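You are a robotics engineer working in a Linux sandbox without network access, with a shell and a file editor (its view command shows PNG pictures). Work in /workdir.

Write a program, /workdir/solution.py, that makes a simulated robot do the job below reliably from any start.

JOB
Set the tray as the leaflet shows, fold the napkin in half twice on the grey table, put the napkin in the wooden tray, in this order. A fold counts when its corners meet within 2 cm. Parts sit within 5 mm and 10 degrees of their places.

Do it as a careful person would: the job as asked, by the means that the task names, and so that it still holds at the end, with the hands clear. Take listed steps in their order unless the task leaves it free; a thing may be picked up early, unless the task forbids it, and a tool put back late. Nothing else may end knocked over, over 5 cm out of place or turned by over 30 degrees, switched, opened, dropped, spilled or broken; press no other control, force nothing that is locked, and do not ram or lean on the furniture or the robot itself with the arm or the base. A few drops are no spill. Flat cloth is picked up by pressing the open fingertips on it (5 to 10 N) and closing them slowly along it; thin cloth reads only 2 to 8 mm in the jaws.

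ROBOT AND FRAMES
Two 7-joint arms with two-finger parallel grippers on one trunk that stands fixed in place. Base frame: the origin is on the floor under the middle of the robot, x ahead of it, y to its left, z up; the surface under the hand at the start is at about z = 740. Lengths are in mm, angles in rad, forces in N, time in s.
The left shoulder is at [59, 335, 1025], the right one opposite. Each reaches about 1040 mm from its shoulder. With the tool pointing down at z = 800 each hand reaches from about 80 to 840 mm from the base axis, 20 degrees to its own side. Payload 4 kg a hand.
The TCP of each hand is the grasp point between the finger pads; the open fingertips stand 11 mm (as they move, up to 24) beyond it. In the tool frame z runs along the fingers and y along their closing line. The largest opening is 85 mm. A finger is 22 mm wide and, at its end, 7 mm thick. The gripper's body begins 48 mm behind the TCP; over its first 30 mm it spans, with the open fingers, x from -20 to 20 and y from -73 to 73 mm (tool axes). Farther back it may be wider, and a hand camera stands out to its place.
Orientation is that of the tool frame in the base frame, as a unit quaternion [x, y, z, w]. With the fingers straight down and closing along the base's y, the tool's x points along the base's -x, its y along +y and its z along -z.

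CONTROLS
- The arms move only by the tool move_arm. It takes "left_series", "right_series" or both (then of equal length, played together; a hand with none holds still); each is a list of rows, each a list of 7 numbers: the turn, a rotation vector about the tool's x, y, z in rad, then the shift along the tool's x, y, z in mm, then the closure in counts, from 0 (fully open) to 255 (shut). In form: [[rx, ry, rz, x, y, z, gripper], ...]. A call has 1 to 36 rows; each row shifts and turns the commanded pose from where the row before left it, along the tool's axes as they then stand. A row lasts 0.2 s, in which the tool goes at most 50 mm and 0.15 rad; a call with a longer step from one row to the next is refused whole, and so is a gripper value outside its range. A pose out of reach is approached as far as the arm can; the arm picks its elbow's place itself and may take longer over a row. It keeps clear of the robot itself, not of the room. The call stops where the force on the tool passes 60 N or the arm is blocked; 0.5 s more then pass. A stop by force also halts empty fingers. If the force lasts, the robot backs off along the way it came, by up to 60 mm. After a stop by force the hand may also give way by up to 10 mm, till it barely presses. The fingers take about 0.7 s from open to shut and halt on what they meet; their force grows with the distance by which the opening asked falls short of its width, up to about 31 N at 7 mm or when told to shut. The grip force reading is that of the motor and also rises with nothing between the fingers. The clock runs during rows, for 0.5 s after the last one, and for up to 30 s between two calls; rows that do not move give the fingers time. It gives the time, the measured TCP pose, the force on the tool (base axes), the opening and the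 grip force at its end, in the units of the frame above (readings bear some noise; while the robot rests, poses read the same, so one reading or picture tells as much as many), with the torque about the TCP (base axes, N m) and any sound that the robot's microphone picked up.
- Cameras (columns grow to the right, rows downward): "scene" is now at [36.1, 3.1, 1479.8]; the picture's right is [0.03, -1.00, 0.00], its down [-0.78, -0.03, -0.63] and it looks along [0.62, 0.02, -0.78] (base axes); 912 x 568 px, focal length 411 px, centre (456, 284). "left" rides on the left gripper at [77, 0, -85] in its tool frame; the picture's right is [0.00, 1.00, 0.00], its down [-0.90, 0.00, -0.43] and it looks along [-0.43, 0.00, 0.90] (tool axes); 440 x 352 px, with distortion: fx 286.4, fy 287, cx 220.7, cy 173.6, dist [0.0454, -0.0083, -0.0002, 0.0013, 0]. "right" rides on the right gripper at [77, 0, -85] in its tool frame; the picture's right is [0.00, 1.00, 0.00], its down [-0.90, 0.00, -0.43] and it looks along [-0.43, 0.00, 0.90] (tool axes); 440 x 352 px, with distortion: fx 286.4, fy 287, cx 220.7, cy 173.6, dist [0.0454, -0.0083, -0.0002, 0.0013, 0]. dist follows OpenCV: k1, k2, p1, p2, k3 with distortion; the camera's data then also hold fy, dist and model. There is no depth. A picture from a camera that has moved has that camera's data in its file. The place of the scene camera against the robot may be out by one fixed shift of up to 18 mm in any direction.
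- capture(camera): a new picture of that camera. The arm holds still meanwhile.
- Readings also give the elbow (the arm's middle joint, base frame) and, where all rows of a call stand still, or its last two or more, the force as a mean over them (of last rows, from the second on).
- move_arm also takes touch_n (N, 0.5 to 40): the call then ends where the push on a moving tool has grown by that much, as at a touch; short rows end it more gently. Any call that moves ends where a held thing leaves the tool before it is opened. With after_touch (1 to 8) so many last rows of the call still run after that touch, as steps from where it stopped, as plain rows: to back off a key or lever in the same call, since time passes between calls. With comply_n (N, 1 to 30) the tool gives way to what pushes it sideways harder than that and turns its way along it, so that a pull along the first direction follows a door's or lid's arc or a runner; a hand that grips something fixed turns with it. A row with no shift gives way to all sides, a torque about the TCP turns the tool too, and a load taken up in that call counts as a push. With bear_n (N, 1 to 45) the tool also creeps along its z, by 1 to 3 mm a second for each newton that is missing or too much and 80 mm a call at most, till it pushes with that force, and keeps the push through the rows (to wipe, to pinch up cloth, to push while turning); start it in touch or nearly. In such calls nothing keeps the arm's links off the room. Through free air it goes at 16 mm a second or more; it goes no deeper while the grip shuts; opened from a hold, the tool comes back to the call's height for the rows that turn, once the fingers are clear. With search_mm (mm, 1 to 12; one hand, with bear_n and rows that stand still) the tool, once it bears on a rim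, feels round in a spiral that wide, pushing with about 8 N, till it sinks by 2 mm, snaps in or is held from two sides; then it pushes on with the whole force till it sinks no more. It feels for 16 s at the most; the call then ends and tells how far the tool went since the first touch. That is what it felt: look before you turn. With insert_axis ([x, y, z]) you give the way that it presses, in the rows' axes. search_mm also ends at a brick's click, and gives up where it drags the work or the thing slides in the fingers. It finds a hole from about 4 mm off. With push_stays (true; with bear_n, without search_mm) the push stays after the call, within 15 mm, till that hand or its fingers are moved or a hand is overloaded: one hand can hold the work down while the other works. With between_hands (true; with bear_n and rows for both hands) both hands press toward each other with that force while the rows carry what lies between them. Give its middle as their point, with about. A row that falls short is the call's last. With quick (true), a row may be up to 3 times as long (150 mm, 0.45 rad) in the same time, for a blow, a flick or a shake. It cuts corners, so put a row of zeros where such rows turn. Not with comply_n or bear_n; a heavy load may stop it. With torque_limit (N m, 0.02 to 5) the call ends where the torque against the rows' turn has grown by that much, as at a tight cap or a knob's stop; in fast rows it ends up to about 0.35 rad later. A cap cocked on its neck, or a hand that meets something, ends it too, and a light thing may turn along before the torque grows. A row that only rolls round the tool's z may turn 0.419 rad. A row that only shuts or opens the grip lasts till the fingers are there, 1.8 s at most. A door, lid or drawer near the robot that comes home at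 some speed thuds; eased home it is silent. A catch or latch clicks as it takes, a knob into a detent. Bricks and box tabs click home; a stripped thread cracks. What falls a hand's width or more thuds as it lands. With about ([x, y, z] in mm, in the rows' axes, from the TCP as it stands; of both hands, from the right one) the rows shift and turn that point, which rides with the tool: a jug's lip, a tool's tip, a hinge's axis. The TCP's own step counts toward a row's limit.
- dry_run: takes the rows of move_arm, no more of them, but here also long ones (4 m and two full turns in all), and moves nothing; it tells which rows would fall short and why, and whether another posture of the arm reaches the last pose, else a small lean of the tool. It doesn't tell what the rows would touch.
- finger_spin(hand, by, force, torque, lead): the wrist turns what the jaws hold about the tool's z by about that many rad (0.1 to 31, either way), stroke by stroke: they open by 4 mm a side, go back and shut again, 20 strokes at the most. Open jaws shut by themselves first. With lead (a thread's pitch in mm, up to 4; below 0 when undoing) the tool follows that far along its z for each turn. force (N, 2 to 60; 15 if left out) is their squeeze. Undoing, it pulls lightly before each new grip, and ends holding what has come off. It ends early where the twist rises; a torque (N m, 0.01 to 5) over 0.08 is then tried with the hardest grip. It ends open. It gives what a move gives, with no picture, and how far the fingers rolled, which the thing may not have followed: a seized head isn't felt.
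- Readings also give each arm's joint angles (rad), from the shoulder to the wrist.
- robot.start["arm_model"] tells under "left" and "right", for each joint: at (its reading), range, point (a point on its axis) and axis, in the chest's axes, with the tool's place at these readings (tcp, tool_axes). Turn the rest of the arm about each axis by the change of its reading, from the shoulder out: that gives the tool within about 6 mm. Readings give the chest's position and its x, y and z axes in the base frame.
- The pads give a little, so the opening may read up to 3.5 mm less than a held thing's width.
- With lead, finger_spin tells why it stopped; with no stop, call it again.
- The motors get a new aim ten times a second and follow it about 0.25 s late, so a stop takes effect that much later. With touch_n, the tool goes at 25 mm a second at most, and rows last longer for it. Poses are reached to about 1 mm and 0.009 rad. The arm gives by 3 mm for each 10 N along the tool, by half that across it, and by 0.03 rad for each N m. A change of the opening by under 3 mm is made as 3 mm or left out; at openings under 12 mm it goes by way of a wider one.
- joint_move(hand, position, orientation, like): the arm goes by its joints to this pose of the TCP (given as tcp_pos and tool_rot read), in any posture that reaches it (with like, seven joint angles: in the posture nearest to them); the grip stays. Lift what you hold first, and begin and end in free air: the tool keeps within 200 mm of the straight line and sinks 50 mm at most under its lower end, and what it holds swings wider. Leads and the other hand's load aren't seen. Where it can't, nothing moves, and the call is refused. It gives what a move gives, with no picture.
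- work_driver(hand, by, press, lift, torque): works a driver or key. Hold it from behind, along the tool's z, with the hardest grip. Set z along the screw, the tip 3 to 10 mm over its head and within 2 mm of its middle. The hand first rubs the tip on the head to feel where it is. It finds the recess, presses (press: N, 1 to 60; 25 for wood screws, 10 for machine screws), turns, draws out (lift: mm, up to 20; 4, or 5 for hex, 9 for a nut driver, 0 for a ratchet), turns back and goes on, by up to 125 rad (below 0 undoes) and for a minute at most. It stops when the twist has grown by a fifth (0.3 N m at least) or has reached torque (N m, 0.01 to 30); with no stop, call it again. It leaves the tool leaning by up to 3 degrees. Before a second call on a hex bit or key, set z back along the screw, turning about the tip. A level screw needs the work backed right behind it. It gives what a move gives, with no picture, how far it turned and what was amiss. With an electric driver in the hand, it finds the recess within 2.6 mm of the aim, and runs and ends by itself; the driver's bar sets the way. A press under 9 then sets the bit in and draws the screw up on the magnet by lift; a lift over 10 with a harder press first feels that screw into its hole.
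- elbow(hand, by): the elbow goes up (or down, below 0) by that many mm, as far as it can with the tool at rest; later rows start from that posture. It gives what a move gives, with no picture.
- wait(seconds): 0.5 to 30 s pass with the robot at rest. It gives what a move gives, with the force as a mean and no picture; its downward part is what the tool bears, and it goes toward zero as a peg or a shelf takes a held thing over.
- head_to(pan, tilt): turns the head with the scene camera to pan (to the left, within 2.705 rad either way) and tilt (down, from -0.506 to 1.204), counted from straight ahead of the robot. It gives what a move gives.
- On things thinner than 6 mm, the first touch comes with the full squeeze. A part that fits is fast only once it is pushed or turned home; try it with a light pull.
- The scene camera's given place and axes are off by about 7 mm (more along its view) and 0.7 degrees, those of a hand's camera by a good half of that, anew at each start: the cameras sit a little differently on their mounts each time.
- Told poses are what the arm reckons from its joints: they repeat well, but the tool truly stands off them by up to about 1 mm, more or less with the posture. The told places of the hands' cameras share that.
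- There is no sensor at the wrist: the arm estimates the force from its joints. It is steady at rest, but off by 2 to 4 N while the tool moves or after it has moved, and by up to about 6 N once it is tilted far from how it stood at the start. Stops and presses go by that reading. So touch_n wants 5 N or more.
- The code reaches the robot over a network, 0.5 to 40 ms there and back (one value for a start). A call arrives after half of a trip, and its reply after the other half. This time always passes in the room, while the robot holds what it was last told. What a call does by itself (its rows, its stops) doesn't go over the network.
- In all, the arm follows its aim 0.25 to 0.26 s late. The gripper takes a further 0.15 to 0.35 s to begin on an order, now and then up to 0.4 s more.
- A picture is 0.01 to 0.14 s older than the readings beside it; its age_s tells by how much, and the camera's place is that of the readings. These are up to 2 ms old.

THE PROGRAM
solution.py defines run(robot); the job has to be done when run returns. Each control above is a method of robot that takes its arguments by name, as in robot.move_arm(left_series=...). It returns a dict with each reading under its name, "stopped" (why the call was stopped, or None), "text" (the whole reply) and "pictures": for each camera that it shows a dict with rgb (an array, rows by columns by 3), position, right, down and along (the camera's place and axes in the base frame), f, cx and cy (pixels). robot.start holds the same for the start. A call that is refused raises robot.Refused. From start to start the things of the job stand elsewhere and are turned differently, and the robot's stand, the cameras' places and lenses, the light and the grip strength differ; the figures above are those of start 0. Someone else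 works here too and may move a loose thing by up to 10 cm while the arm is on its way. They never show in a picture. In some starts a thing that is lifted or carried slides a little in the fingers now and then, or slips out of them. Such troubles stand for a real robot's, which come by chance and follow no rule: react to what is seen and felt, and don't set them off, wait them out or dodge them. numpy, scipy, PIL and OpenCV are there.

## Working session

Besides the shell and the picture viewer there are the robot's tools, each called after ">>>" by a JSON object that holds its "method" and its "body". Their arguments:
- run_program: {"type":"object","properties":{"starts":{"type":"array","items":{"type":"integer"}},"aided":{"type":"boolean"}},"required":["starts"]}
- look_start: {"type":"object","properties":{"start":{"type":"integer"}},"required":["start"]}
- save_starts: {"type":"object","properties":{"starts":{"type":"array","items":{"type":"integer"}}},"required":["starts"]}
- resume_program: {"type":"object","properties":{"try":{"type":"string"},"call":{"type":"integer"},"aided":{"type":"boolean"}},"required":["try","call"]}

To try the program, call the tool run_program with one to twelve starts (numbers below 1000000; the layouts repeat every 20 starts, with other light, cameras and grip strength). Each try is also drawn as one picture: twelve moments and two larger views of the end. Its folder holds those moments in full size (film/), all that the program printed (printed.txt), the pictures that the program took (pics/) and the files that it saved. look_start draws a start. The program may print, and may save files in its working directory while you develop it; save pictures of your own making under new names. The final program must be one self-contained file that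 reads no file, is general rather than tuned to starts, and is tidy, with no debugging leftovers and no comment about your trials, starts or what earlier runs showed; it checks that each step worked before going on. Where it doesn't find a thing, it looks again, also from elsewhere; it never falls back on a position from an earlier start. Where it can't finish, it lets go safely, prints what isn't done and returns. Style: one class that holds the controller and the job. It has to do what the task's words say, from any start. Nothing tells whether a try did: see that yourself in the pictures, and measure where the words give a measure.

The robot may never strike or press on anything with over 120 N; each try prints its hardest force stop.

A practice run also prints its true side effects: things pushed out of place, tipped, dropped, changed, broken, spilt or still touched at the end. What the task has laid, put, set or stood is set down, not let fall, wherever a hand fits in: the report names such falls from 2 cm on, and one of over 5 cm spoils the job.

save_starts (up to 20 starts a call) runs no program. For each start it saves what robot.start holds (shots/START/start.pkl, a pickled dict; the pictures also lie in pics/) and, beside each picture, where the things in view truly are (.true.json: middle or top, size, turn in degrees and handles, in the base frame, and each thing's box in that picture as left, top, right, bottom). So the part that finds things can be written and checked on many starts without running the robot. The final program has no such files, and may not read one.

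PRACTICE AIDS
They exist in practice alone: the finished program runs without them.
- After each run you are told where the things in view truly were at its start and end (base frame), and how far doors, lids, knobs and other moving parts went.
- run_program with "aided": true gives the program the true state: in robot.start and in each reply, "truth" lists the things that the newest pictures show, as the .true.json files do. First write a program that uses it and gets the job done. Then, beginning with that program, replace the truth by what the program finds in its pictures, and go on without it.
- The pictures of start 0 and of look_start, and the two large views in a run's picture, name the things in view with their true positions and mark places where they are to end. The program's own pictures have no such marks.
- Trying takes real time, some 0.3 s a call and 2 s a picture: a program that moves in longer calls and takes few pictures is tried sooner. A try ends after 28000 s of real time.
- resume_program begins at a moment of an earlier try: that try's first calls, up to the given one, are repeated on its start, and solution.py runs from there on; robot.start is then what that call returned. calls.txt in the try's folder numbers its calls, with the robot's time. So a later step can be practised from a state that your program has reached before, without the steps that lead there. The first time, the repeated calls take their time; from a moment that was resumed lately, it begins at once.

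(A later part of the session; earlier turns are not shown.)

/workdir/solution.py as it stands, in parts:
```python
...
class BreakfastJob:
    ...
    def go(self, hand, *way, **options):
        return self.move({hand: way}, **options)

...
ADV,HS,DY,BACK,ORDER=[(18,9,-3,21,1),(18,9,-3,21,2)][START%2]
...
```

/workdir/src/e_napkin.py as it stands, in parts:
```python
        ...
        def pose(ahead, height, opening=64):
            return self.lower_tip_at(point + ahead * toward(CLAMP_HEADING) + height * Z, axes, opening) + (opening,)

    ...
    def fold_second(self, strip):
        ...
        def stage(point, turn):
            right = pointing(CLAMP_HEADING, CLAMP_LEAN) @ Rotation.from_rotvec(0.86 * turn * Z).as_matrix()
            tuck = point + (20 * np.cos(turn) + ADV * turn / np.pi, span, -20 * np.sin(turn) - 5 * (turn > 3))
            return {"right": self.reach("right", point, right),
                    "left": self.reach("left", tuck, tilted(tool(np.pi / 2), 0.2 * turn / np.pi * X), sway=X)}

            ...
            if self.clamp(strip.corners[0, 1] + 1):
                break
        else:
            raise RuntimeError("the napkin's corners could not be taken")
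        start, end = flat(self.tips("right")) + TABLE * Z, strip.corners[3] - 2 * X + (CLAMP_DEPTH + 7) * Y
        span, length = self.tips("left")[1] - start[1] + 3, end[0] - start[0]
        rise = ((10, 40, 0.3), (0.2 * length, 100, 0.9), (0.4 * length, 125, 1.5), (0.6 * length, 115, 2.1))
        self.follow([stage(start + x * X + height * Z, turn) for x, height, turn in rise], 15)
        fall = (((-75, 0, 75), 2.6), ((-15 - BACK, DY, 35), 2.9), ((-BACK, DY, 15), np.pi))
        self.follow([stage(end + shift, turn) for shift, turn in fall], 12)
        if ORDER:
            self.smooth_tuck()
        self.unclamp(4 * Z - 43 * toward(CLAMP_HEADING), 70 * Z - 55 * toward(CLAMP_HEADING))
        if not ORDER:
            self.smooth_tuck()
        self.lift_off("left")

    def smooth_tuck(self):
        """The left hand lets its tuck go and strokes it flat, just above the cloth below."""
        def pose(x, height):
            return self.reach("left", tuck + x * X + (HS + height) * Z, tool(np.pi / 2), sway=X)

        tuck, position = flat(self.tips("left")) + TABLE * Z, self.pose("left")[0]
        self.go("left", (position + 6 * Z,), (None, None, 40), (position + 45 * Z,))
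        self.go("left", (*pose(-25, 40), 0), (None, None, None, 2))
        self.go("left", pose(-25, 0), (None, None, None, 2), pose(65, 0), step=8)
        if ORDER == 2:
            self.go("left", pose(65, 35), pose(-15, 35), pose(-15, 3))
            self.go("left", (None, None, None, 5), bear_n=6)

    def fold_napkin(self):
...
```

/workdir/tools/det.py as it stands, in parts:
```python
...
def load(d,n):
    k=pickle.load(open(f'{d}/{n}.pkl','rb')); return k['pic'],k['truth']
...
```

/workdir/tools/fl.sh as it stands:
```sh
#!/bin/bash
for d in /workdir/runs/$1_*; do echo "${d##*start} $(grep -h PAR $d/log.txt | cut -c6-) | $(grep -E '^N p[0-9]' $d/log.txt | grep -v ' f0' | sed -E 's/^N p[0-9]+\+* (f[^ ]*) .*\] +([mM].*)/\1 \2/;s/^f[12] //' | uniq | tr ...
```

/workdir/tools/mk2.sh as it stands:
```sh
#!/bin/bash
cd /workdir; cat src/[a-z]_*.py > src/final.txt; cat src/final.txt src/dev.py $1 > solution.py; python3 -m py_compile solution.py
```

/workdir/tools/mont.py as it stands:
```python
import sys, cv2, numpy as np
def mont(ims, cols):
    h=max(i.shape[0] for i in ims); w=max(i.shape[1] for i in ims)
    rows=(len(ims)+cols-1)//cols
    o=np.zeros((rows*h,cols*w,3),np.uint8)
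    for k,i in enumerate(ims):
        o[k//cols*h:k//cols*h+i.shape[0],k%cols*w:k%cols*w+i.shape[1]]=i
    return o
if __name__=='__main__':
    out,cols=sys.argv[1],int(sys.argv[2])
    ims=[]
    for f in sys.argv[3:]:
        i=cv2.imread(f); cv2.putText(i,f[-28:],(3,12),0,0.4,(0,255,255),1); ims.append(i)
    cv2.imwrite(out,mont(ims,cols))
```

View /workdir/view/a.png

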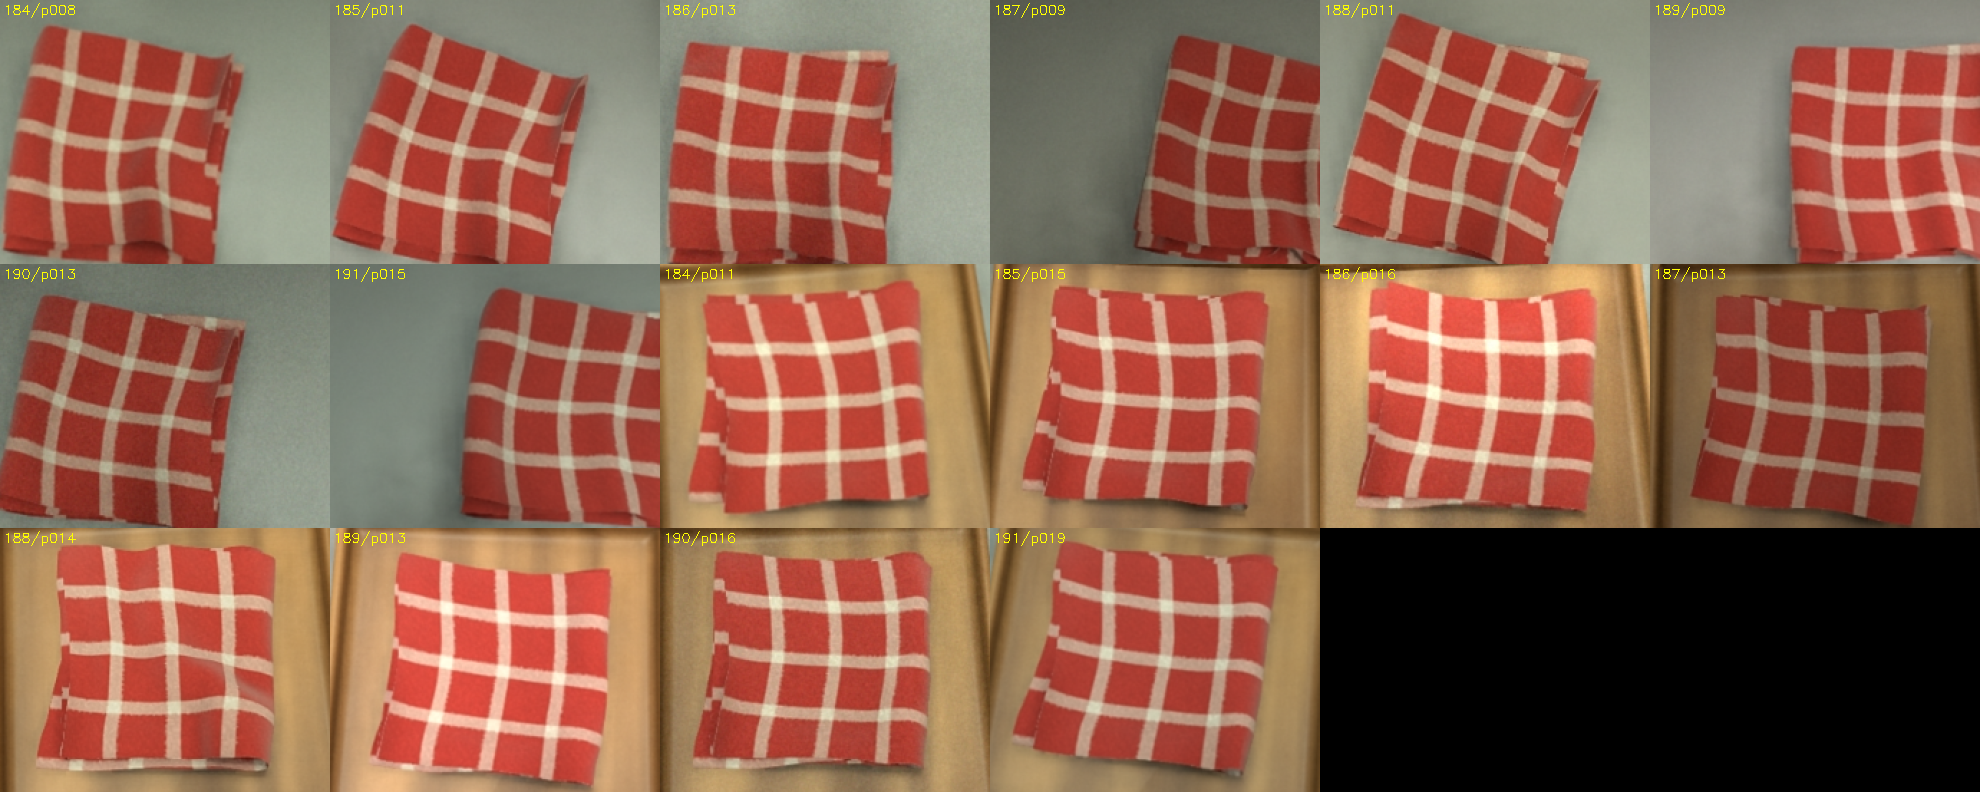

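```bash
cd /workdir; python3 - <<'E'
p='src/e_napkin.py'; s=open(p).read()
s=s.replace("+ ADV * turn / np.pi","+ 22 * turn / np.pi")
s=s.replace("((-15 - BACK, DY, 35), 2.9), ((-BACK, DY, 15), np.pi))","((-40, 0, 35), 2.9), ((-25, 0, 15), np.pi))")
s=s.replace("""        if ORDER:
            self.smooth_tuck()
""","""        self.smooth_tuck()
""").replace("""        if not ORDER:
            self.smooth_tuck()
""","").replace("(HS + height)","(9 + height)").replace("""        if ORDER == 2:
            self.go("left", pose(65, 35), pose(-15, 35), pose(-15, 3))
            self.go("left", (None, None, None, 5), bear_n=6)
""","")
open(p,'w').write(s)
E
grep -nE "ADV|HS|DY|BACK|ORDER" src/e_napkin.py; tools/mk2.sh; cp src/final.txt solution.py
grep -l "^SET" runs/*/log.txt | wc -l; grep -H SLIDE runs/0[2-4]*/log.txt | sed 's/runs\///;s/\/log.txt//;s/ \+/ /g' | cut -c1-170 | tail -50; grep -h "^SET egg off" runs/0[2-4]*/log.txt | awk '{print $NF}' | sort -n | uniq -c | tr '\n' ';'
python3 - <<'E'
import pickle,glob
f=sorted(glob.glob('/workdir/runs/046_start190/p*.pkl'))[40]
for t in pickle.load(open(f,'rb'))['truth']:
    if 'egg' in t['name']: print(t)
E
```

```text
31
031_start132: [106] SLIDE cup [-1. -0. 24. 0.] -> [-1. -1. 25. 5.] at [616.0, -209.0, 859.0] w 45.6
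031_start132: [110] SLIDE cup [-2. -1. 24. 5.] -> [-2. -1. 26. 0.] at [616.0, -210.0, 770.0] w 56.4
031_start132: [138] SLIDE egg [-1. 0. 12. 1.] -> [ 0. 0. 15. 2.] at [615.0, -210.0, 796.0] w 50.8
032_start140: [138] SLIDE egg [-1. 0. 10. 0.] -> [-1. 0. 14. 0.] at [704.0, -191.0, 796.0] w 51.2
032_start140: [152] SLIDE egg [-1. 0. 13. 0.] -> [-2. 0. 16. 2.] at [777.0, -178.0, 796.0] w 50.8
032_start141: [122] SLIDE cup [-2. -0. 24. 0.] -> [-2. -2. 22. 5.] at [549.0, -218.0, 796.0] w 45.6
032_start141: [124] SLIDE cup [-2. -1. 22. 5.] -> [-2. -1. 24. 0.] at [551.0, -219.0, 770.0] w 56.4
032_start141: [152] SLIDE egg [-1. 0. 10. 0.] -> [-1. 0. 14. 0.] at [551.0, -219.0, 796.0] w 50.7
032_start143: [65] SLIDE shaker [ 1. -1. 24. 0.] -> [ 1. -1. 28. 0.] at [681.0, -231.0, 872.0] w 29.9
032_start143: [120] SLIDE cup [-0. -1. 23. 0.] -> [-0. -2. 22. 3.] at [530.0, -190.0, 866.0] w 45.5
032_start143: [124] SLIDE cup [-1. -2. 23. 3.] -> [-1. -2. 24. 0.] at [530.0, -189.0, 770.0] w 56.3
032_start143: [138] SLIDE egg [ 0. -1. 10. 1.] -> [-0. -1. 14. 2.] at [604.0, -191.0, 796.0] w 50.8
032_start143: [152] SLIDE egg [-1. -1. 10. 1.] -> [-4. 0. 14. 8.] at [529.0, -190.0, 796.0] w 51.3
032_start144: [138] SLIDE egg [ 1. 2. 10. 3.] -> [ 0. -0. 13. 3.] at [581.0, -227.0, 796.0] w 51.7
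032_start144: [152] SLIDE egg [ 1. 1. 11. 3.] -> [-0. -1. 14. 1.] at [506.0, -233.0, 796.0] w 50.8
032_start144: [174] SLIDE egg [ 3. 0. -2. 1.] -> [ 2. 2. 11. 14.] at [509.0, -236.0, 796.0] w 50.8
032_start145: [138] SLIDE egg [-1. 0. 10. 0.] -> [-3. 1. 14. 8.] at [644.0, -29.0, 796.0] w 50.8
032_start145: [152] SLIDE egg [-0. 1. 12. 0.] -> [-0. -0. 15. 1.] at [718.0, -31.0, 796.0] w 51.1
032_start146: [96] SLIDE lid [ 1. 1. 24. 0.] -> [-3. -1. 27. 19.] at [494.0, 52.0, 797.0] w 22.0
032_start146: [138] SLIDE egg [ 0. 1. 11. 1.] -> [-2. -1. 15. 8.] at [573.0, -31.0, 796.0] w 51.4
032_start146: [152] SLIDE egg [ 0. 0. 11. 1.] -> [ 0. 0. 15. 0.] at [649.0, -28.0, 796.0] w 51.4
032_start147: [123] SLIDE cup [ 0. -0. 23. 0.] -> [ 0. 1. 23. 4.] at [668.0, -203.0, 771.0] w 45.6
032_start147: [124] SLIDE cup [ 0. 1. 23. 4.] -> [ 0. 1. 24. 0.] at [668.0, -203.0, 770.0] w 56.4
032_start147: [136] SLIDE egg [ 1. -0. 19. 1.] -> [ 2. -1. 20. 4.] at [744.0, -198.0, 812.0] w 42.5
032_start147: [152] SLIDE egg [ 2. -1. 11. 0.] -> [ 1. -1. 14. 0.] at [668.0, -202.0, 796.0] w 51.3
032_start147: [167] SLIDE egg [ 4. -1. -1. 0.] -> [ 0. -3. 11. 1.] at [668.0, -201.0, 796.0] w 51.7
032_start147: [182] SLIDE egg [ 4. -2. -0. 1.] -> [ 2. -2. 11. 1.] at [669.0, -201.0, 796.0] w 51.7
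032_start148: [138] SLIDE egg [-0. 0. 11. 0.] -> [-0. 0. 15. 0.] at [639.0, -146.0, 796.0] w 51.2
032_start148: [152] SLIDE egg [ 0. -0. 10. 1.] -> [-1. -0. 14. 1.] at [566.0, -150.0, 796.0] w 51.5
032_start149: [138] SLIDE egg [-0. -0. 10. 0.] -> [-2. 1. 14. 2.] at [730.0, -215.0, 796.0] w 50.8
032_start149: [152] SLIDE egg [0. 1. 9. 0.] -> [-5. 1. 14. 10.] at [656.0, -212.0, 796.0] w 51.6
032_start150: [138] SLIDE egg [-1. -0. 11. 0.] -> [-1. -0. 14. 0.] at [569.0, -313.0, 796.0] w 51.1
032_start150: [152] SLIDE egg [ 1. 0. 10. 0.] -> [ 1. 0. 14. 0.] at [497.0, -317.0, 796.0] w 50.8
032_start157: [152] SLIDE egg [-0. -0. 10. 0.] -> [-0. -0. 13. 0.] at [650.0, -209.0, 796.0] w 51.2
032_start159: [134] SLIDE egg [-1. 0. 11. 0.] -> [-0. -0. 12. 4.] at [724.0, -191.0, 888.0] w 41.2
032_start159: [138] SLIDE egg [-1. 0. 11. 5.] -> [-1. 0. 15. 5.] at [724.0, -192.0, 796.0] w 50.8
032_start159: [152] SLIDE egg [-1. -0. 9. 0.] -> [-1. -0. 14. 2.] at [651.0, -190.0, 796.0] w 50.8
033_start160: [164] SLIDE egg [-1. 1. 16. 1.] -> [-4. 0. 16. 8.] at [777.0, -178.0, 796.0] w 51.1
033_start166: [191] SLIDE egg [-1. -1. 22. 8.] -> [-1. 1. 22. 12.] at [649.0, -29.0, 796.0] w 51.7
033_start169: [164] SLIDE egg [-0. -1. 13. 0.] -> [-3. 0. 15. 8.] at [658.0, -212.0, 796.0] w 51.2
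033_start171: [85] SLIDE shaker [-1. -1. 37. 2.] -> [-0. -4. 38. 0.] at [675.0, -246.0, 780.0] w 38.2
046_start184: [56] SLIDE mustard [-0. 0. 29. 1.] -> [-0. -0. 25. 1.] at [665.0, -308.0, 864.0] w 33.2
046_start186: [104] SLIDE lid [-0. -0. 26. 1.] -> [-0. -1. 23. 0.] at [494.0, 55.0, 793.0] w 22.0
046_start188: [146] SLIDE cup [-0. -0. 24. 0.] -> [-1. -1. 23. 3.] at [567.0, -148.0, 865.0] w 45.6
046_start188: [151] SLIDE cup [-2. -1. 23. 3.] -> [-2. -1. 23. 0.] at [567.0, -148.0, 770.0] w 56.5
046_start189: [72] SLIDE shaker [-4. 0. 26. 0.] -> [-6. -1. 31. 0.] at [805.0, -257.0, 800.0] w 30.0
046_start190: [203] SLIDE spoon [ 7. 0. 22. 1.] -> [ 8. -1. 26. 2.] at [537.0, -371.0, 782.0] w 12.8
     30 0;      9 1;      9 2;      2 3;      1 5;      5 8;      1 10;      1 12;      1 14;      1 23;{'name': 'egg cup', 'centre': [569.0, -313.0, 770.0], 'size': [48.0, 48.0, 36.0], 'yaw': 43.0, 'tilt': 0, 'foot_top_z': [752.0, 788.0]}
{'name': 'boiled egg', 'centre': [323.0, 38.0, 772.0], 'size': [43.0, 43.0, 56.0], 'yaw': 117.0, 'tilt': 0, 'foot_top_z': [744.0, 800.0]}
{'name': 'egg cup', 'centre': [495.0, -317.0, 770.0], 'size': [48.0, 48.0, 36.0], 'yaw': 56.0, 'tilt': 0, 'foot_top_z': [752.0, 788.0]}
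{'name': 'boiled egg', 'centre': [357.0, -28.0, 772.0], 'size': [43.0, 43.0, 56.0], 'yaw': 117.0, 'tilt': 0, 'foot_top_z': [744.0, 800.0]}
{'name': 'egg spoon', 'centre': [323.0, -211.0, 748.0], 'size': [22.0, 105.0, 16.0], 'yaw': -97.0, 'tilt': 0, 'foot_top_z': [740.0, 756.0]}
{'name': 'egg spoon', 'centre': [324.0, -263.0, 748.0], 'size': [22.0, 105.0, 16.0], 'yaw': -89.0, 'tilt': 0, 'foot_top_z': [740.0, 756.0]}
```

```bash
cd /workdir; for r in 033 046; do grep -H "^SET egg off" runs/${r}_*/log.txt | sed 's/runs\///;s/\/log.txt:SET egg//;s/ \+/ /g'; done | paste - - ; grep -A14 -E "^\[[0-9]+\] egg$" runs/033_start160/log.txt | tail -16 | cut -c1-150; grep -A9 -E "^\[[0-9]+\] egg$" runs/033_start166/log.txt | cut -c1-150 | tail -20; ls start0; cat start0/pics/000_scene.true.json 2>/dev/null | head -c 600
```

```text
033_start160 off [-1.6 0.2] z [767.0, 825.0] tilt 2	033_start160 off [-4.5 -1. ] z [764.0, 828.0] tilt 8
033_start161 off [0.1 1.4] z [768.0, 824.0] tilt 0	033_start161 off [0.2 0.7] z [768.0, 824.0] tilt 0
033_start163 off [-0.2 -0.3] z [767.0, 825.0] tilt 2	033_start163 off [-0.2 -0.2] z [768.0, 824.0] tilt 0
033_start166 off [-0.4 1.4] z [768.0, 824.0] tilt 0	033_start166 off [ 0.5 -1.6] z [763.0, 829.0] tilt 12
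033_start169 off [ 0.5 -0. ] z [768.0, 824.0] tilt 0	033_start169 off [-1.8 -0.6] z [764.0, 828.0] tilt 8
033_start171 off [-0.1 -0.5] z [768.0, 824.0] tilt 0	033_start171 off [-0.3 -0.1] z [768.0, 824.0] tilt 0
033_start176 off [0.5 0.5] z [768.0, 824.0] tilt 1	033_start176 off [-0.1 1.7] z [768.0, 824.0] tilt 0
033_start178 off [0.1 1. ] z [768.0, 824.0] tilt 0	033_start178 off [0.3 0.1] z [768.0, 824.0] tilt 0
046_start185 off [-0.7 -0.9] z [768.0, 824.0] tilt 0	046_start185 off [-1.2 -1.5] z [768.0, 824.0] tilt 0
046_start186 off [-0.5 -1. ] z [768.0, 824.0] tilt 0	046_start186 off [-0.3 0.1] z [768.0, 824.0] tilt 0
046_start187 off [ 0.2 -0.6] z [768.0, 824.0] tilt 0	046_start187 off [ 0.1 -0.2] z [768.0, 824.0] tilt 0
046_start188 off [-0.4 -0.5] z [768.0, 824.0] tilt 0	046_start188 off [-0.1 -0.6] z [768.0, 824.0] tilt 1
046_start189 off [ 0.5 -0.1] z [768.0, 824.0] tilt 0	046_start189 off [ 0.8 -0.5] z [768.0, 824.0] tilt 0
046_start190 off [-0.5 -0.5] z [768.0, 824.0] tilt 1	046_start190 off [-0.2 0.4] z [761.0, 833.0] tilt 23
046_start191 off [-0.6 -0.3] z [768.0, 824.0] tilt 0	046_start191 off [-1.3 -0.3] z [768.0, 824.0] tilt 0
SET egg off [-1.6  0.2] z [767.0, 825.0] tilt 2
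[151] egg
  plan [0.6 0.2] 0.15
  sight p39 boiled egg s0.63 e(0.4,0.1)
  fit n 31 breakfast tray s0.66 e(0.3,1.7) -0.1d
  release ([769.0, 826.0], 1) w 42.5 Fz 4.2
  [164] SLIDE egg [-1.  1. 16.  1.] -> [-4.  0. 16.  8.] at [777.0, -178.0, 796.0] w 51.1
  sight p41 boiled egg s0.73 e(1.3,0.1)
SET egg off [-4.5 -1. ] z [764.0, 828.0] tilt 8
[166] spoon
  plan NONE
  plan [ 0.09 -0.  ] -1.44
  sight p42 spoon s0.73 e(1.9,0.5) 1.2d
  fit n 3 breakfast tray s0.66 e(0.3,1.7) -0.1d
  release ([748.0, 764.0], 1) w 12.8 Fz 2.3
  plan [1.7 0.1] 0.17
[153] egg
  plan [ 1.05 -0.  ] 0.6
  sight p40 boiled egg s0.60 e(0.2,-0.1)
  fit n 93 breakfast tray s0.70 e(-0.4,-0.3) -0.2d
  release ([768.0, 824.0], 0) w 41.9 Fz -0.6
  sight p42 boiled egg s0.62 e(1.1,-0.6)
SET egg off [-0.4  1.4] z [768.0, 824.0] tilt 0
[168] egg
  plan [ 1.05 -0.  ] 0.45
  sight p43 boiled egg s0.60 e(0.4,0.2)
  fit n 74 breakfast tray s0.70 e(-0.3,-0.5) -0.2d
  [180] stopped: row 6 (right hand): the force on the tool changed by as muc [649. -27. 818.] w 41.6 F [1.1, 0.3, -0.4]
  [182] stopped: row 6 (right hand): the force on the tool changed by as muc [647. -28. 818.] w 41.6 F [1.0, 0.0, -0.2]
  [184] stopped: row 7 (right hand): the force on the tool changed by as muc [651. -27. 818.] w 41.6 F [2.0, 1.4, -0.3]
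  [186] stopped: row 5 (right hand): the force on the tool changed by as muc [648. -26. 818.] w 41.6 F [0.0, 0.8, -0.1]
  [188] stopped: row 7 (right hand): the force on the tool changed by as muc [650. -29. 818.] w 41.6 F [1.5, 0.4, -2.4]
  [190] stopped: row 7 (right hand): the force on the tool changed by as muc [649. -28. 818.] w 41.6 F [0.5, 0.0, -0.5]
pics
```

```bash
cd /workdir; cat tools/off.py tools/mo.py; grep -n -A25 "pepper pot$" runs/046_start184/log.txt | cut -c1-170 | head -40; grep -n -A22 -E "^\[[0-9]+\] egg$" runs/046_start190/log.txt | cut -c1-170 | head -24
```

```text
import sys,glob,pickle,types; sys.path.insert(0,'/workdir/tools')
exec(''.join(open(f).read() for f in sorted(glob.glob('/workdir/src/[a-z]_*.py'))))
from mont import mont
def job():
    return BreakfastJob(types.SimpleNamespace(start={}))
def loadp(j,f,mount=None):
    k=pickle.load(open(f,'rb')); c=k['camera']; j.robot.capture=lambda camera:{'pictures':{c:k['pic']}}
    if c in j.asked: j.asked[c]=k['gap']
    j.mount[c]=k['mount'] if mount is None else mount
    if k['grey'] is not None: j.grey[c]=k['grey']
    return j.picture(c),k['truth']
KN={'egg cup':'cup','boiled egg':'egg','egg spoon':'spoon','salt pot':'shaker','pepper pot':'shaker','mustard pot':'mustard','mustard lid':'lid','breakfast tray':'tray','pulp holder':'holder'}
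import sys,cv2,numpy as np,glob
# mo.py cols 'run_start/name[:x0,y0,x1,y1]'...
cols=int(sys.argv[1]); ims=[]; W,H=(440,352) if cols<5 else (330,264)
for g in sys.argv[2:]:
    g,*c=g.split(':')
    for f in sorted(glob.glob('/workdir/runs/'+g+'.png')):
        i=cv2.imread(f)
        if c: x0,y0,x1,y1=map(int,c[0].split(',')); i=i[y0:y1,x0:x1]
        elif i.shape[1]>500: i=i[100:460,180:630]
        i=cv2.resize(i,(W,H),interpolation=cv2.INTER_AREA); cv2.putText(i,f.split('start')[-1][:-4],(3,14),0,0.45,(0,255,255),1); ims.append(i)
while len(ims)%cols: ims.append(np.zeros((H,W,3),np.uint8))
cv2.imwrite('/workdir/view/a.png',np.vstack([np.hstack(ims[i:i+cols]) for i in range(0,len(ims),cols)]))
16:[63] pepper pot
17-  plan [-0.28 -0.1 ] 1.05
18-  sight p21 pepper s0.63 e(0.0,-0.5)
19-  [69] stopped: row 6 (right hand): the held thing left the tool; the comma [ 275. -415.  865.] w 0.0 F [1.7, -1.2, 0.0]
20-  release ([735.0, 776.0], 90) w 0.0 Fz 0.0
21-  sight p22 pepper s0.23 e(2.8,50.6)
22-  plan [-0.28 -0.1 ] 1.05
23-  sight p23 pepper s0.20 e(9.7,55.0)
24-  SEEK shaker
25-real 299 clock 175.1 calls 96
57:[153] egg
58-  plan [ 1.05 -0.  ] 0.0
59-  sight p40 boiled egg s0.71 e(1.0,0.3)
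60-  fit n 87 breakfast tray s0.71 e(0.4,-0.3) -0.3d
61-  release ([768.0, 824.0], 1) w 42.4 Fz 0.6
62-  sight p42 boiled egg s0.76 e(1.2,-0.1)
63-SET egg off [-0.5 -0.5] z [768.0, 824.0] tilt 1
64:[168] egg
65-  plan [ 0.9 -0. ] 0.0
66-  sight p43 boiled egg s0.63 e(1.0,0.2)
67-  [175] stopped: row 5 (right hand): the held thing left the tool; the comma [324.  38. 835.] w 30.8 F [1.2, 0.6, -0.9]
68-  release ([735.0, 806.0], 26) w 30.8 Fz -0.9
69-  sight p44 boiled egg s0.51 e(0.7,0.7)
70-  plan [ 0.9 -0. ] 0.0
71-  sight p45 boiled egg s0.49 e(0.7,-2.2)
72-  fit n 78 breakfast tray s0.71 e(0.3,0.4) -0.1d
73-  release ([763.0, 834.0], 25) w 43.9 Fz 2.7
74-  sight p47 boiled egg s0.58 e(1.8,-0.3)
75-SET egg off [-0.2  0.4] z [761.0, 833.0] tilt 23
76-[193] spoon
77-  plan [ 0.04 -0.1 ] 0.05
78-  sight p48 spoon s0.71 e(0.8,0.2) 1.0d
79-  fit n 68 breakfast tray s0.71 e(-0.1,-0.0) -0.1d
80-  [203] SLIDE spoon [ 7.  0. 22.  1.] -> [ 8. -1. 26.  2.] at [537.0, -371.0, 782.0] w 12.8
```

```bash
cd /workdir; python3 tools/mo.py 4 '046_start184/p02[1-6]' '046_start190/p04[4-7]' '047_start185/p00[1-2]'
```

```text
(no output)
```

View /workdir/view/a.png

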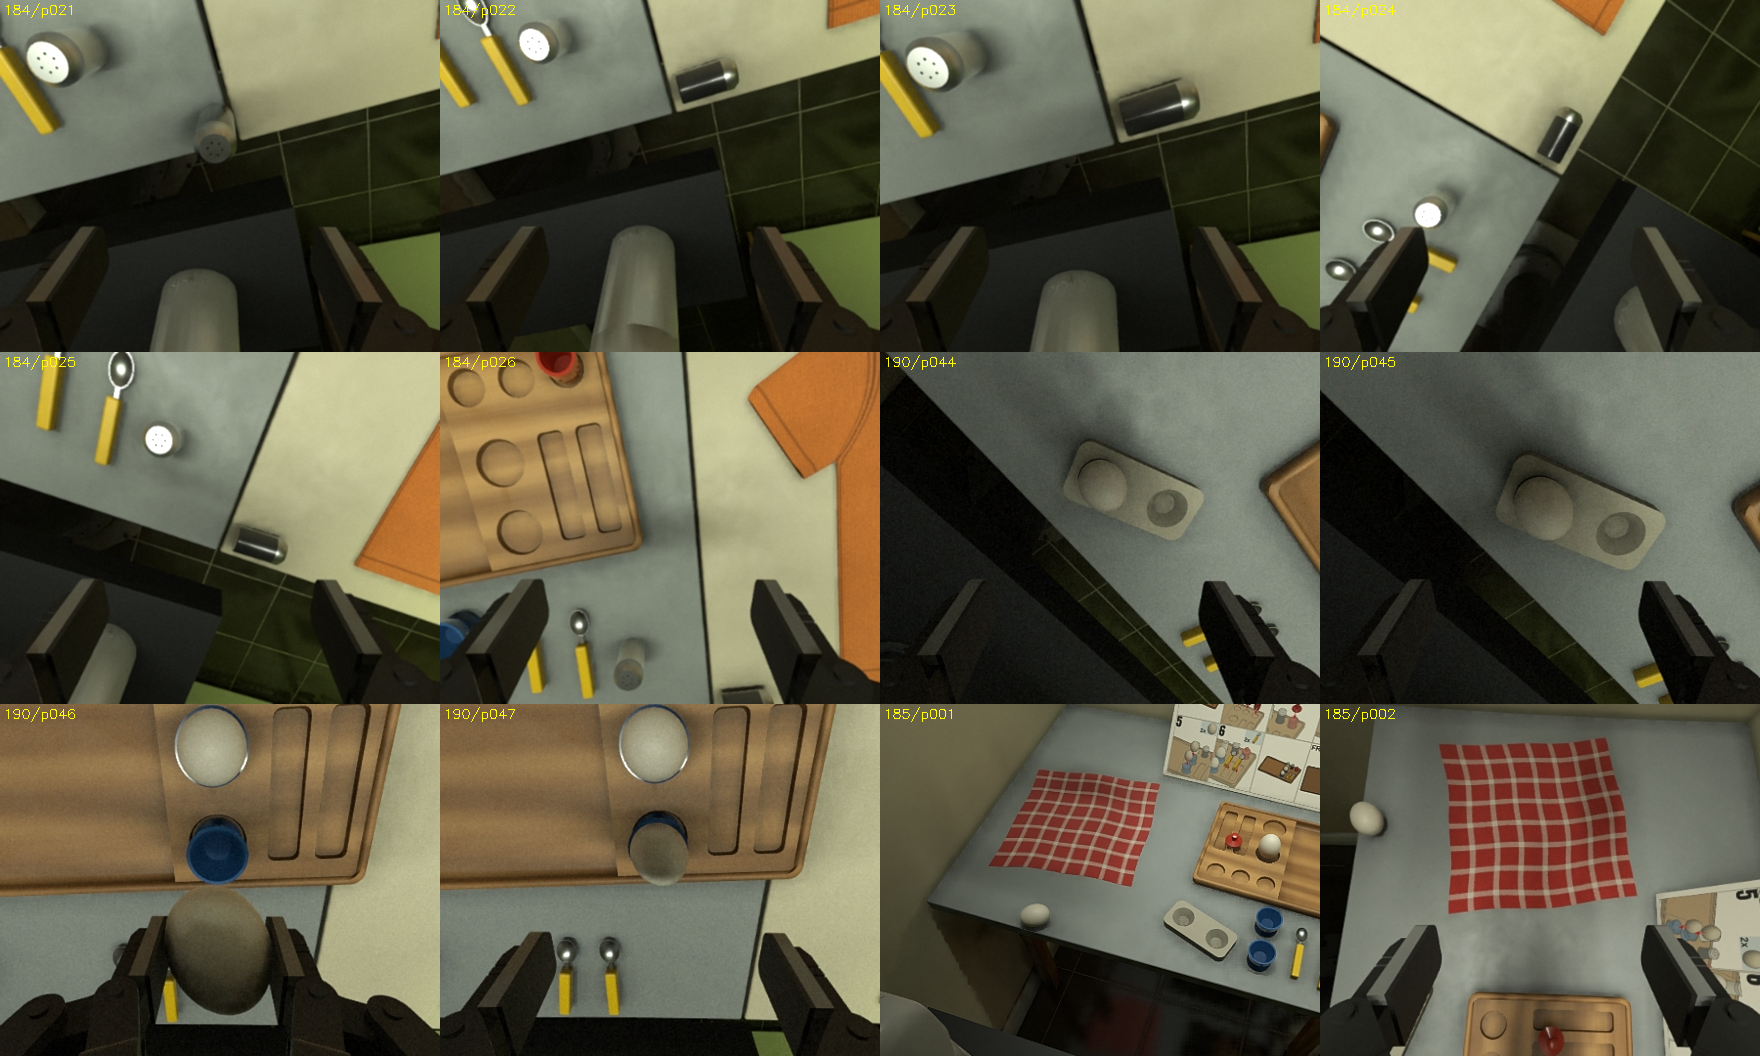

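```bash
cd /workdir; grep "^N" runs/048_start191/log.txt | head -9 | cut -c1-120;  grep "^N" runs/047_start191/log.txt | head -5 | cut -c1-120; grep -ho "pulp holder s[0-9.]*" runs/0[34]*/log.txt | sort | awk '{printf "%s ",$3}'; echo; grep -h MOVED runs/0[34]*/log.txt | awk '{print $3,$4}' | sort | uniq -c; python3 - <<'E'
import pickle
s=pickle.load(open('/workdir/shots/0/start.pkl','rb'))
m=s['arm_model']['right']
print([j['range'] for j in m['joints']] if 'joints' in m else m)
E
ls -d runs/0[34]*/ | wc -l; ls runs | awk -F_ '{print $1}' | uniq -c | tail -18 | tr '\n' ';'; du -sh runs; df -h . | tail -1
```

```text
N PAR 18 9 -3 21 2
N p4++ f0 [274 245] 0.01 [302 303 300 300] 
N NOT as seen
N p9+++ f0 [272 244] 0.01 [301 303 300 300] 
N pinch True 2.0 3.2
N p11 f1 [160 194] 0.01 [306 306 146 150]  m5,6
N pinch True 6.5
N p12 f1 [147 199] 0.05 [309 287 140 150]  m5,5
N p13 f1 [133 205] 0.03 [308 293 145 150]  m6,7
N PAR 20 9 -12 22 2
N p4++ f0 [272 244] 0.01 [303 303 300 299] 
N pinch True 2.0 4.1
N p6 f1 [161 194] 0.01 [308 308 147 150]  m5,7
N pinch True 3.6
s0.69 s0.73 s0.75 s0.76 s0.77 s0.78 s0.78 s0.79 s0.80 s0.81 s0.81 s0.81 s0.82 s0.82 s0.83 s0.83 s0.84 s0.84 s0.84 s0.84 s0.84 s0.85 s0.85 s0.86 s0.87 s0.87 s0.88 s0.88 s0.89 s0.89 s0.92 
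    188 boiled egg
      1 breakfast tray
     22 egg cup
      3 egg spoon
    193 mustard lid
      2 mustard pot
      1 pepper pot
     12 pulp holder
      1 salt pot
{'at': [-0.40335, 0.58591, -1.05418, 1.53886, 0.51889, 1.32191, 2.43892], 'range': [[-3.05433, 3.05433], [-2.19911, 2.19911], [-3.05433, 3.05433], [0.03491, 2.53073], [-3.05433, 3.05433], [-2.04204, 2.04204], [-3.05433, 3.05433]], 'point': [[60.0, -330.0, -128.4], [57.9, -334.9, 0.0], [162.4, -386.5, 175.3], [266.4, -427.4, 353.6], [416.7, -291.2, 305.3], [494.5, -224.3, 279.2], [494.4, -224.1, 111.8]], 'axis': [[0.0, 0.0, 1.0], [0.3926, 0.9197, 0.0], [-0.5086, 0.2171, -0.8332], [-0.4724, 0.7386, 0.4809], [-0.7356, -0.631, 0.2464], [-0.651, 0.7591, 0.0003], [0.0003, -0.0001, 1.0]], 'slides': [False, False, False, False, False, False, False], 'tcp': [494.3, -224.1, -30.3], 'tool_axes': [[-1.0, -0.0061, 0.0003], [-0.0061, 1.0, 0.0001], [-0.0003, 0.0001, -1.0]]}
135
      3 031;     12 032;     10 033;      8 034;      6 035;      6 036;      4 037;      4 038;      8 039;      8 040;      8 041;      6 042;      8 043;      4 044;      4 045;      8 046;      8 047;      8 048;6.9G	runs
/dev/vda        252G  8.8G   73G  11% /
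```

```bash
cd /workdir; grep -H "MOVED pulp" runs/0[34]*/log.txt | cut -c1-150; grep -H "MOVED" runs/03[123]*/log.txt runs/046*/log.txt | grep -v pulp| sed 's/runs\///;s/\/log.txt//;s/ \+/ /g' | cut -c1-170 | head -30; python3 tools/mo.py 4 '048_start191/p00[2-9]'
```

```text
runs/039_start0/log.txt:  [68] MOVED pulp holder [[499.0, -25.0, 749.0]] -> [496. -56. 749.] tcp [492.   4. 846.]
runs/039_start1/log.txt:  [71] MOVED pulp holder [[375.0, -24.0, 749.0]] -> [370. -22. 749.] tcp [420.  37. 771.]
runs/039_start1/log.txt:  [86] MOVED pulp holder [[368.0, -22.0, 749.0]] -> [321. -37. 749.] tcp [ 450. -200.  950.]
runs/039_start11/log.txt:  [68] MOVED pulp holder [[398.0, 0.0, 749.0]] -> [394. -30. 749.] tcp [400.  33. 847.]
runs/039_start3/log.txt:  [68] MOVED pulp holder [[368.0, -31.0, 749.0]] -> [367. -55. 749.] tcp [353.   4. 846.]
runs/039_start4/log.txt:  [72] MOVED pulp holder [[368.0, 9.0, 749.0]] -> [366.  -7. 749.] tcp [360.  54. 846.]
runs/039_start7/log.txt:  [69] MOVED pulp holder [[482.0, 2.0, 749.0]] -> [479.  -7. 749.] tcp [508.  69. 774.]
runs/039_start7/log.txt:  [70] MOVED pulp holder [[479.0, -7.0, 749.0]] -> [474. -39. 749.] tcp [500.  23. 847.]
runs/039_start8/log.txt:  [69] MOVED pulp holder [[385.0, 12.0, 749.0]] -> [385.  -6. 749.] tcp [363.  52. 846.]
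runs/040_start0/log.txt:  [71] MOVED pulp holder [[499.0, -25.0, 749.0]] -> [498. -30. 749.] tcp [514.  29. 846.]
runs/040_start11/log.txt:  [71] MOVED pulp holder [[398.0, 0.0, 749.0]] -> [397.  -5. 749.] tcp [425.  54. 846.]
runs/040_start4/log.txt:  [75] MOVED pulp holder [[368.0, 9.0, 749.0]] -> [367.   4. 749.] tcp [378.  62. 846.]
031_start122: [151] MOVED egg cup [[797.0, -188.0, 770.0], [725.0, -183.0, 770.0]] -> [ 800. -187. 770.] tcp [ 798. -187. 812.]
032_start144: [169] MOVED egg cup [[506.0, -234.0, 770.0], [580.0, -227.0, 770.0]] -> [ 506. -233. 864.] tcp [ 503. -233. 889.]
032_start144: [170] MOVED egg cup [[506.0, -233.0, 864.0], [580.0, -227.0, 770.0]] -> [ 509. -234. 877.] tcp [ 506. -234. 902.]
032_start144: [172] MOVED egg cup [[509.0, -234.0, 877.0], [580.0, -227.0, 770.0]] -> [ 511. -235. 806.] tcp [ 507. -234. 831.]
032_start144: [173] MOVED egg cup [[511.0, -235.0, 806.0], [580.0, -227.0, 770.0]] -> [ 510. -235. 781.] tcp [ 507. -234. 806.]
032_start144: [174] MOVED egg cup [[510.0, -235.0, 781.0], [580.0, -227.0, 770.0]] -> [ 507. -236. 770.] tcp [ 507. -234. 807.]
032_start147: [162] MOVED egg cup [[743.0, -198.0, 770.0], [668.0, -201.0, 770.0]] -> [ 668. -202. 864.] tcp [ 664. -204. 889.]
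032_start147: [163] MOVED egg cup [[743.0, -198.0, 770.0], [668.0, -202.0, 864.0]] -> [ 671. -201. 876.] tcp [ 667. -203. 901.]
032_start147: [165] MOVED egg cup [[743.0, -198.0, 770.0], [671.0, -201.0, 876.0]] -> [ 672. -202. 806.] tcp [ 668. -204. 831.]
032_start147: [166] MOVED egg cup [[743.0, -198.0, 770.0], [672.0, -202.0, 806.0]] -> [ 672. -202. 782.] tcp [ 668. -204. 807.]
032_start147: [167] MOVED egg cup [[743.0, -198.0, 770.0], [672.0, -202.0, 782.0]] -> [ 669. -202. 770.] tcp [ 668. -204. 807.]
032_start147: [177] MOVED egg cup [[743.0, -198.0, 770.0], [669.0, -201.0, 770.0]] -> [ 668. -202. 864.] tcp [ 665. -203. 889.]
032_start147: [178] MOVED egg cup [[743.0, -198.0, 770.0], [668.0, -202.0, 864.0]] -> [ 671. -203. 876.] tcp [ 668. -204. 901.]
032_start147: [180] MOVED egg cup [[743.0, -198.0, 770.0], [671.0, -203.0, 876.0]] -> [ 671. -201. 807.] tcp [ 668. -202. 832.]
032_start147: [181] MOVED egg cup [[743.0, -198.0, 770.0], [671.0, -201.0, 807.0]] -> [ 671. -203. 781.] tcp [ 668. -203. 807.]
032_start147: [182] MOVED egg cup [[743.0, -198.0, 770.0], [671.0, -203.0, 781.0]] -> [ 670. -202. 770.] tcp [ 668. -203. 807.]
033_start160: [148] MOVED egg cup [[703.0, -192.0, 770.0], [777.0, -179.0, 770.0]] -> [ 706. -192. 770.] tcp [ 708. -191. 810.]
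033_start163: [181] MOVED egg spoon [[354.0, -217.0, 748.0], [395.0, -264.0, 748.0]] -> [ 432. -346. 748.] tcp [ 391. -263. 770.]
033_start166: [110] MOVED egg cup [[398.0, -15.0, 758.0], [374.0, -98.0, 758.0]] -> [425. -86. 758.] tcp [375. -98. 827.]
033_start171: [145] MOVED egg cup [[604.0, -202.0, 770.0], [426.0, -120.0, 758.0]] -> [ 351. -164. 758.] tcp [ 427. -119. 826.]
046_start185: [262] MOVED mustard lid [[573.0, 63.0, 793.0]] -> [571. 61. 793.] tcp [590. 144. 845.]
046_start188: [52] MOVED mustard pot [[360.0, -338.0, 757.0]] -> [ 413. -310. 757.] tcp [ 361. -337. 825.]
046_start188: [281] MOVED egg cup [[640.0, -145.0, 770.0], [568.0, -148.0, 770.0]] -> [ 643. -165. 770.] tcp [541. 104. 847.]
046_start188: [281] MOVED egg cup [[640.0, -145.0, 770.0], [568.0, -148.0, 770.0]] -> [ 571. -172. 770.] tcp [541. 104. 847.]
046_start188: [281] MOVED boiled egg [[641.0, -145.0, 796.0], [568.0, -149.0, 796.0]] -> [ 644. -165. 796.] tcp [541. 104. 847.]
046_start188: [281] MOVED boiled egg [[641.0, -145.0, 796.0], [568.0, -149.0, 796.0]] -> [ 571. -172. 796.] tcp [541. 104. 847.]
046_start188: [281] MOVED egg spoon [[605.0, -203.0, 760.0], [611.0, -243.0, 760.0]] -> [ 610. -224. 760.] tcp [541. 104. 847.]
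046_start188: [281] MOVED egg spoon [[605.0, -203.0, 760.0], [611.0, -243.0, 760.0]] -> [ 617. -265. 760.] tcp [541. 104. 847.]
046_start188: [281] MOVED salt pot [[716.0, -130.0, 780.0]] -> [ 718. -148. 780.] tcp [541. 104. 847.]
046_start188: [281] MOVED pepper pot [[720.0, -178.0, 780.0]] -> [ 724. -196. 780.] tcp [541. 104. 847.]
```

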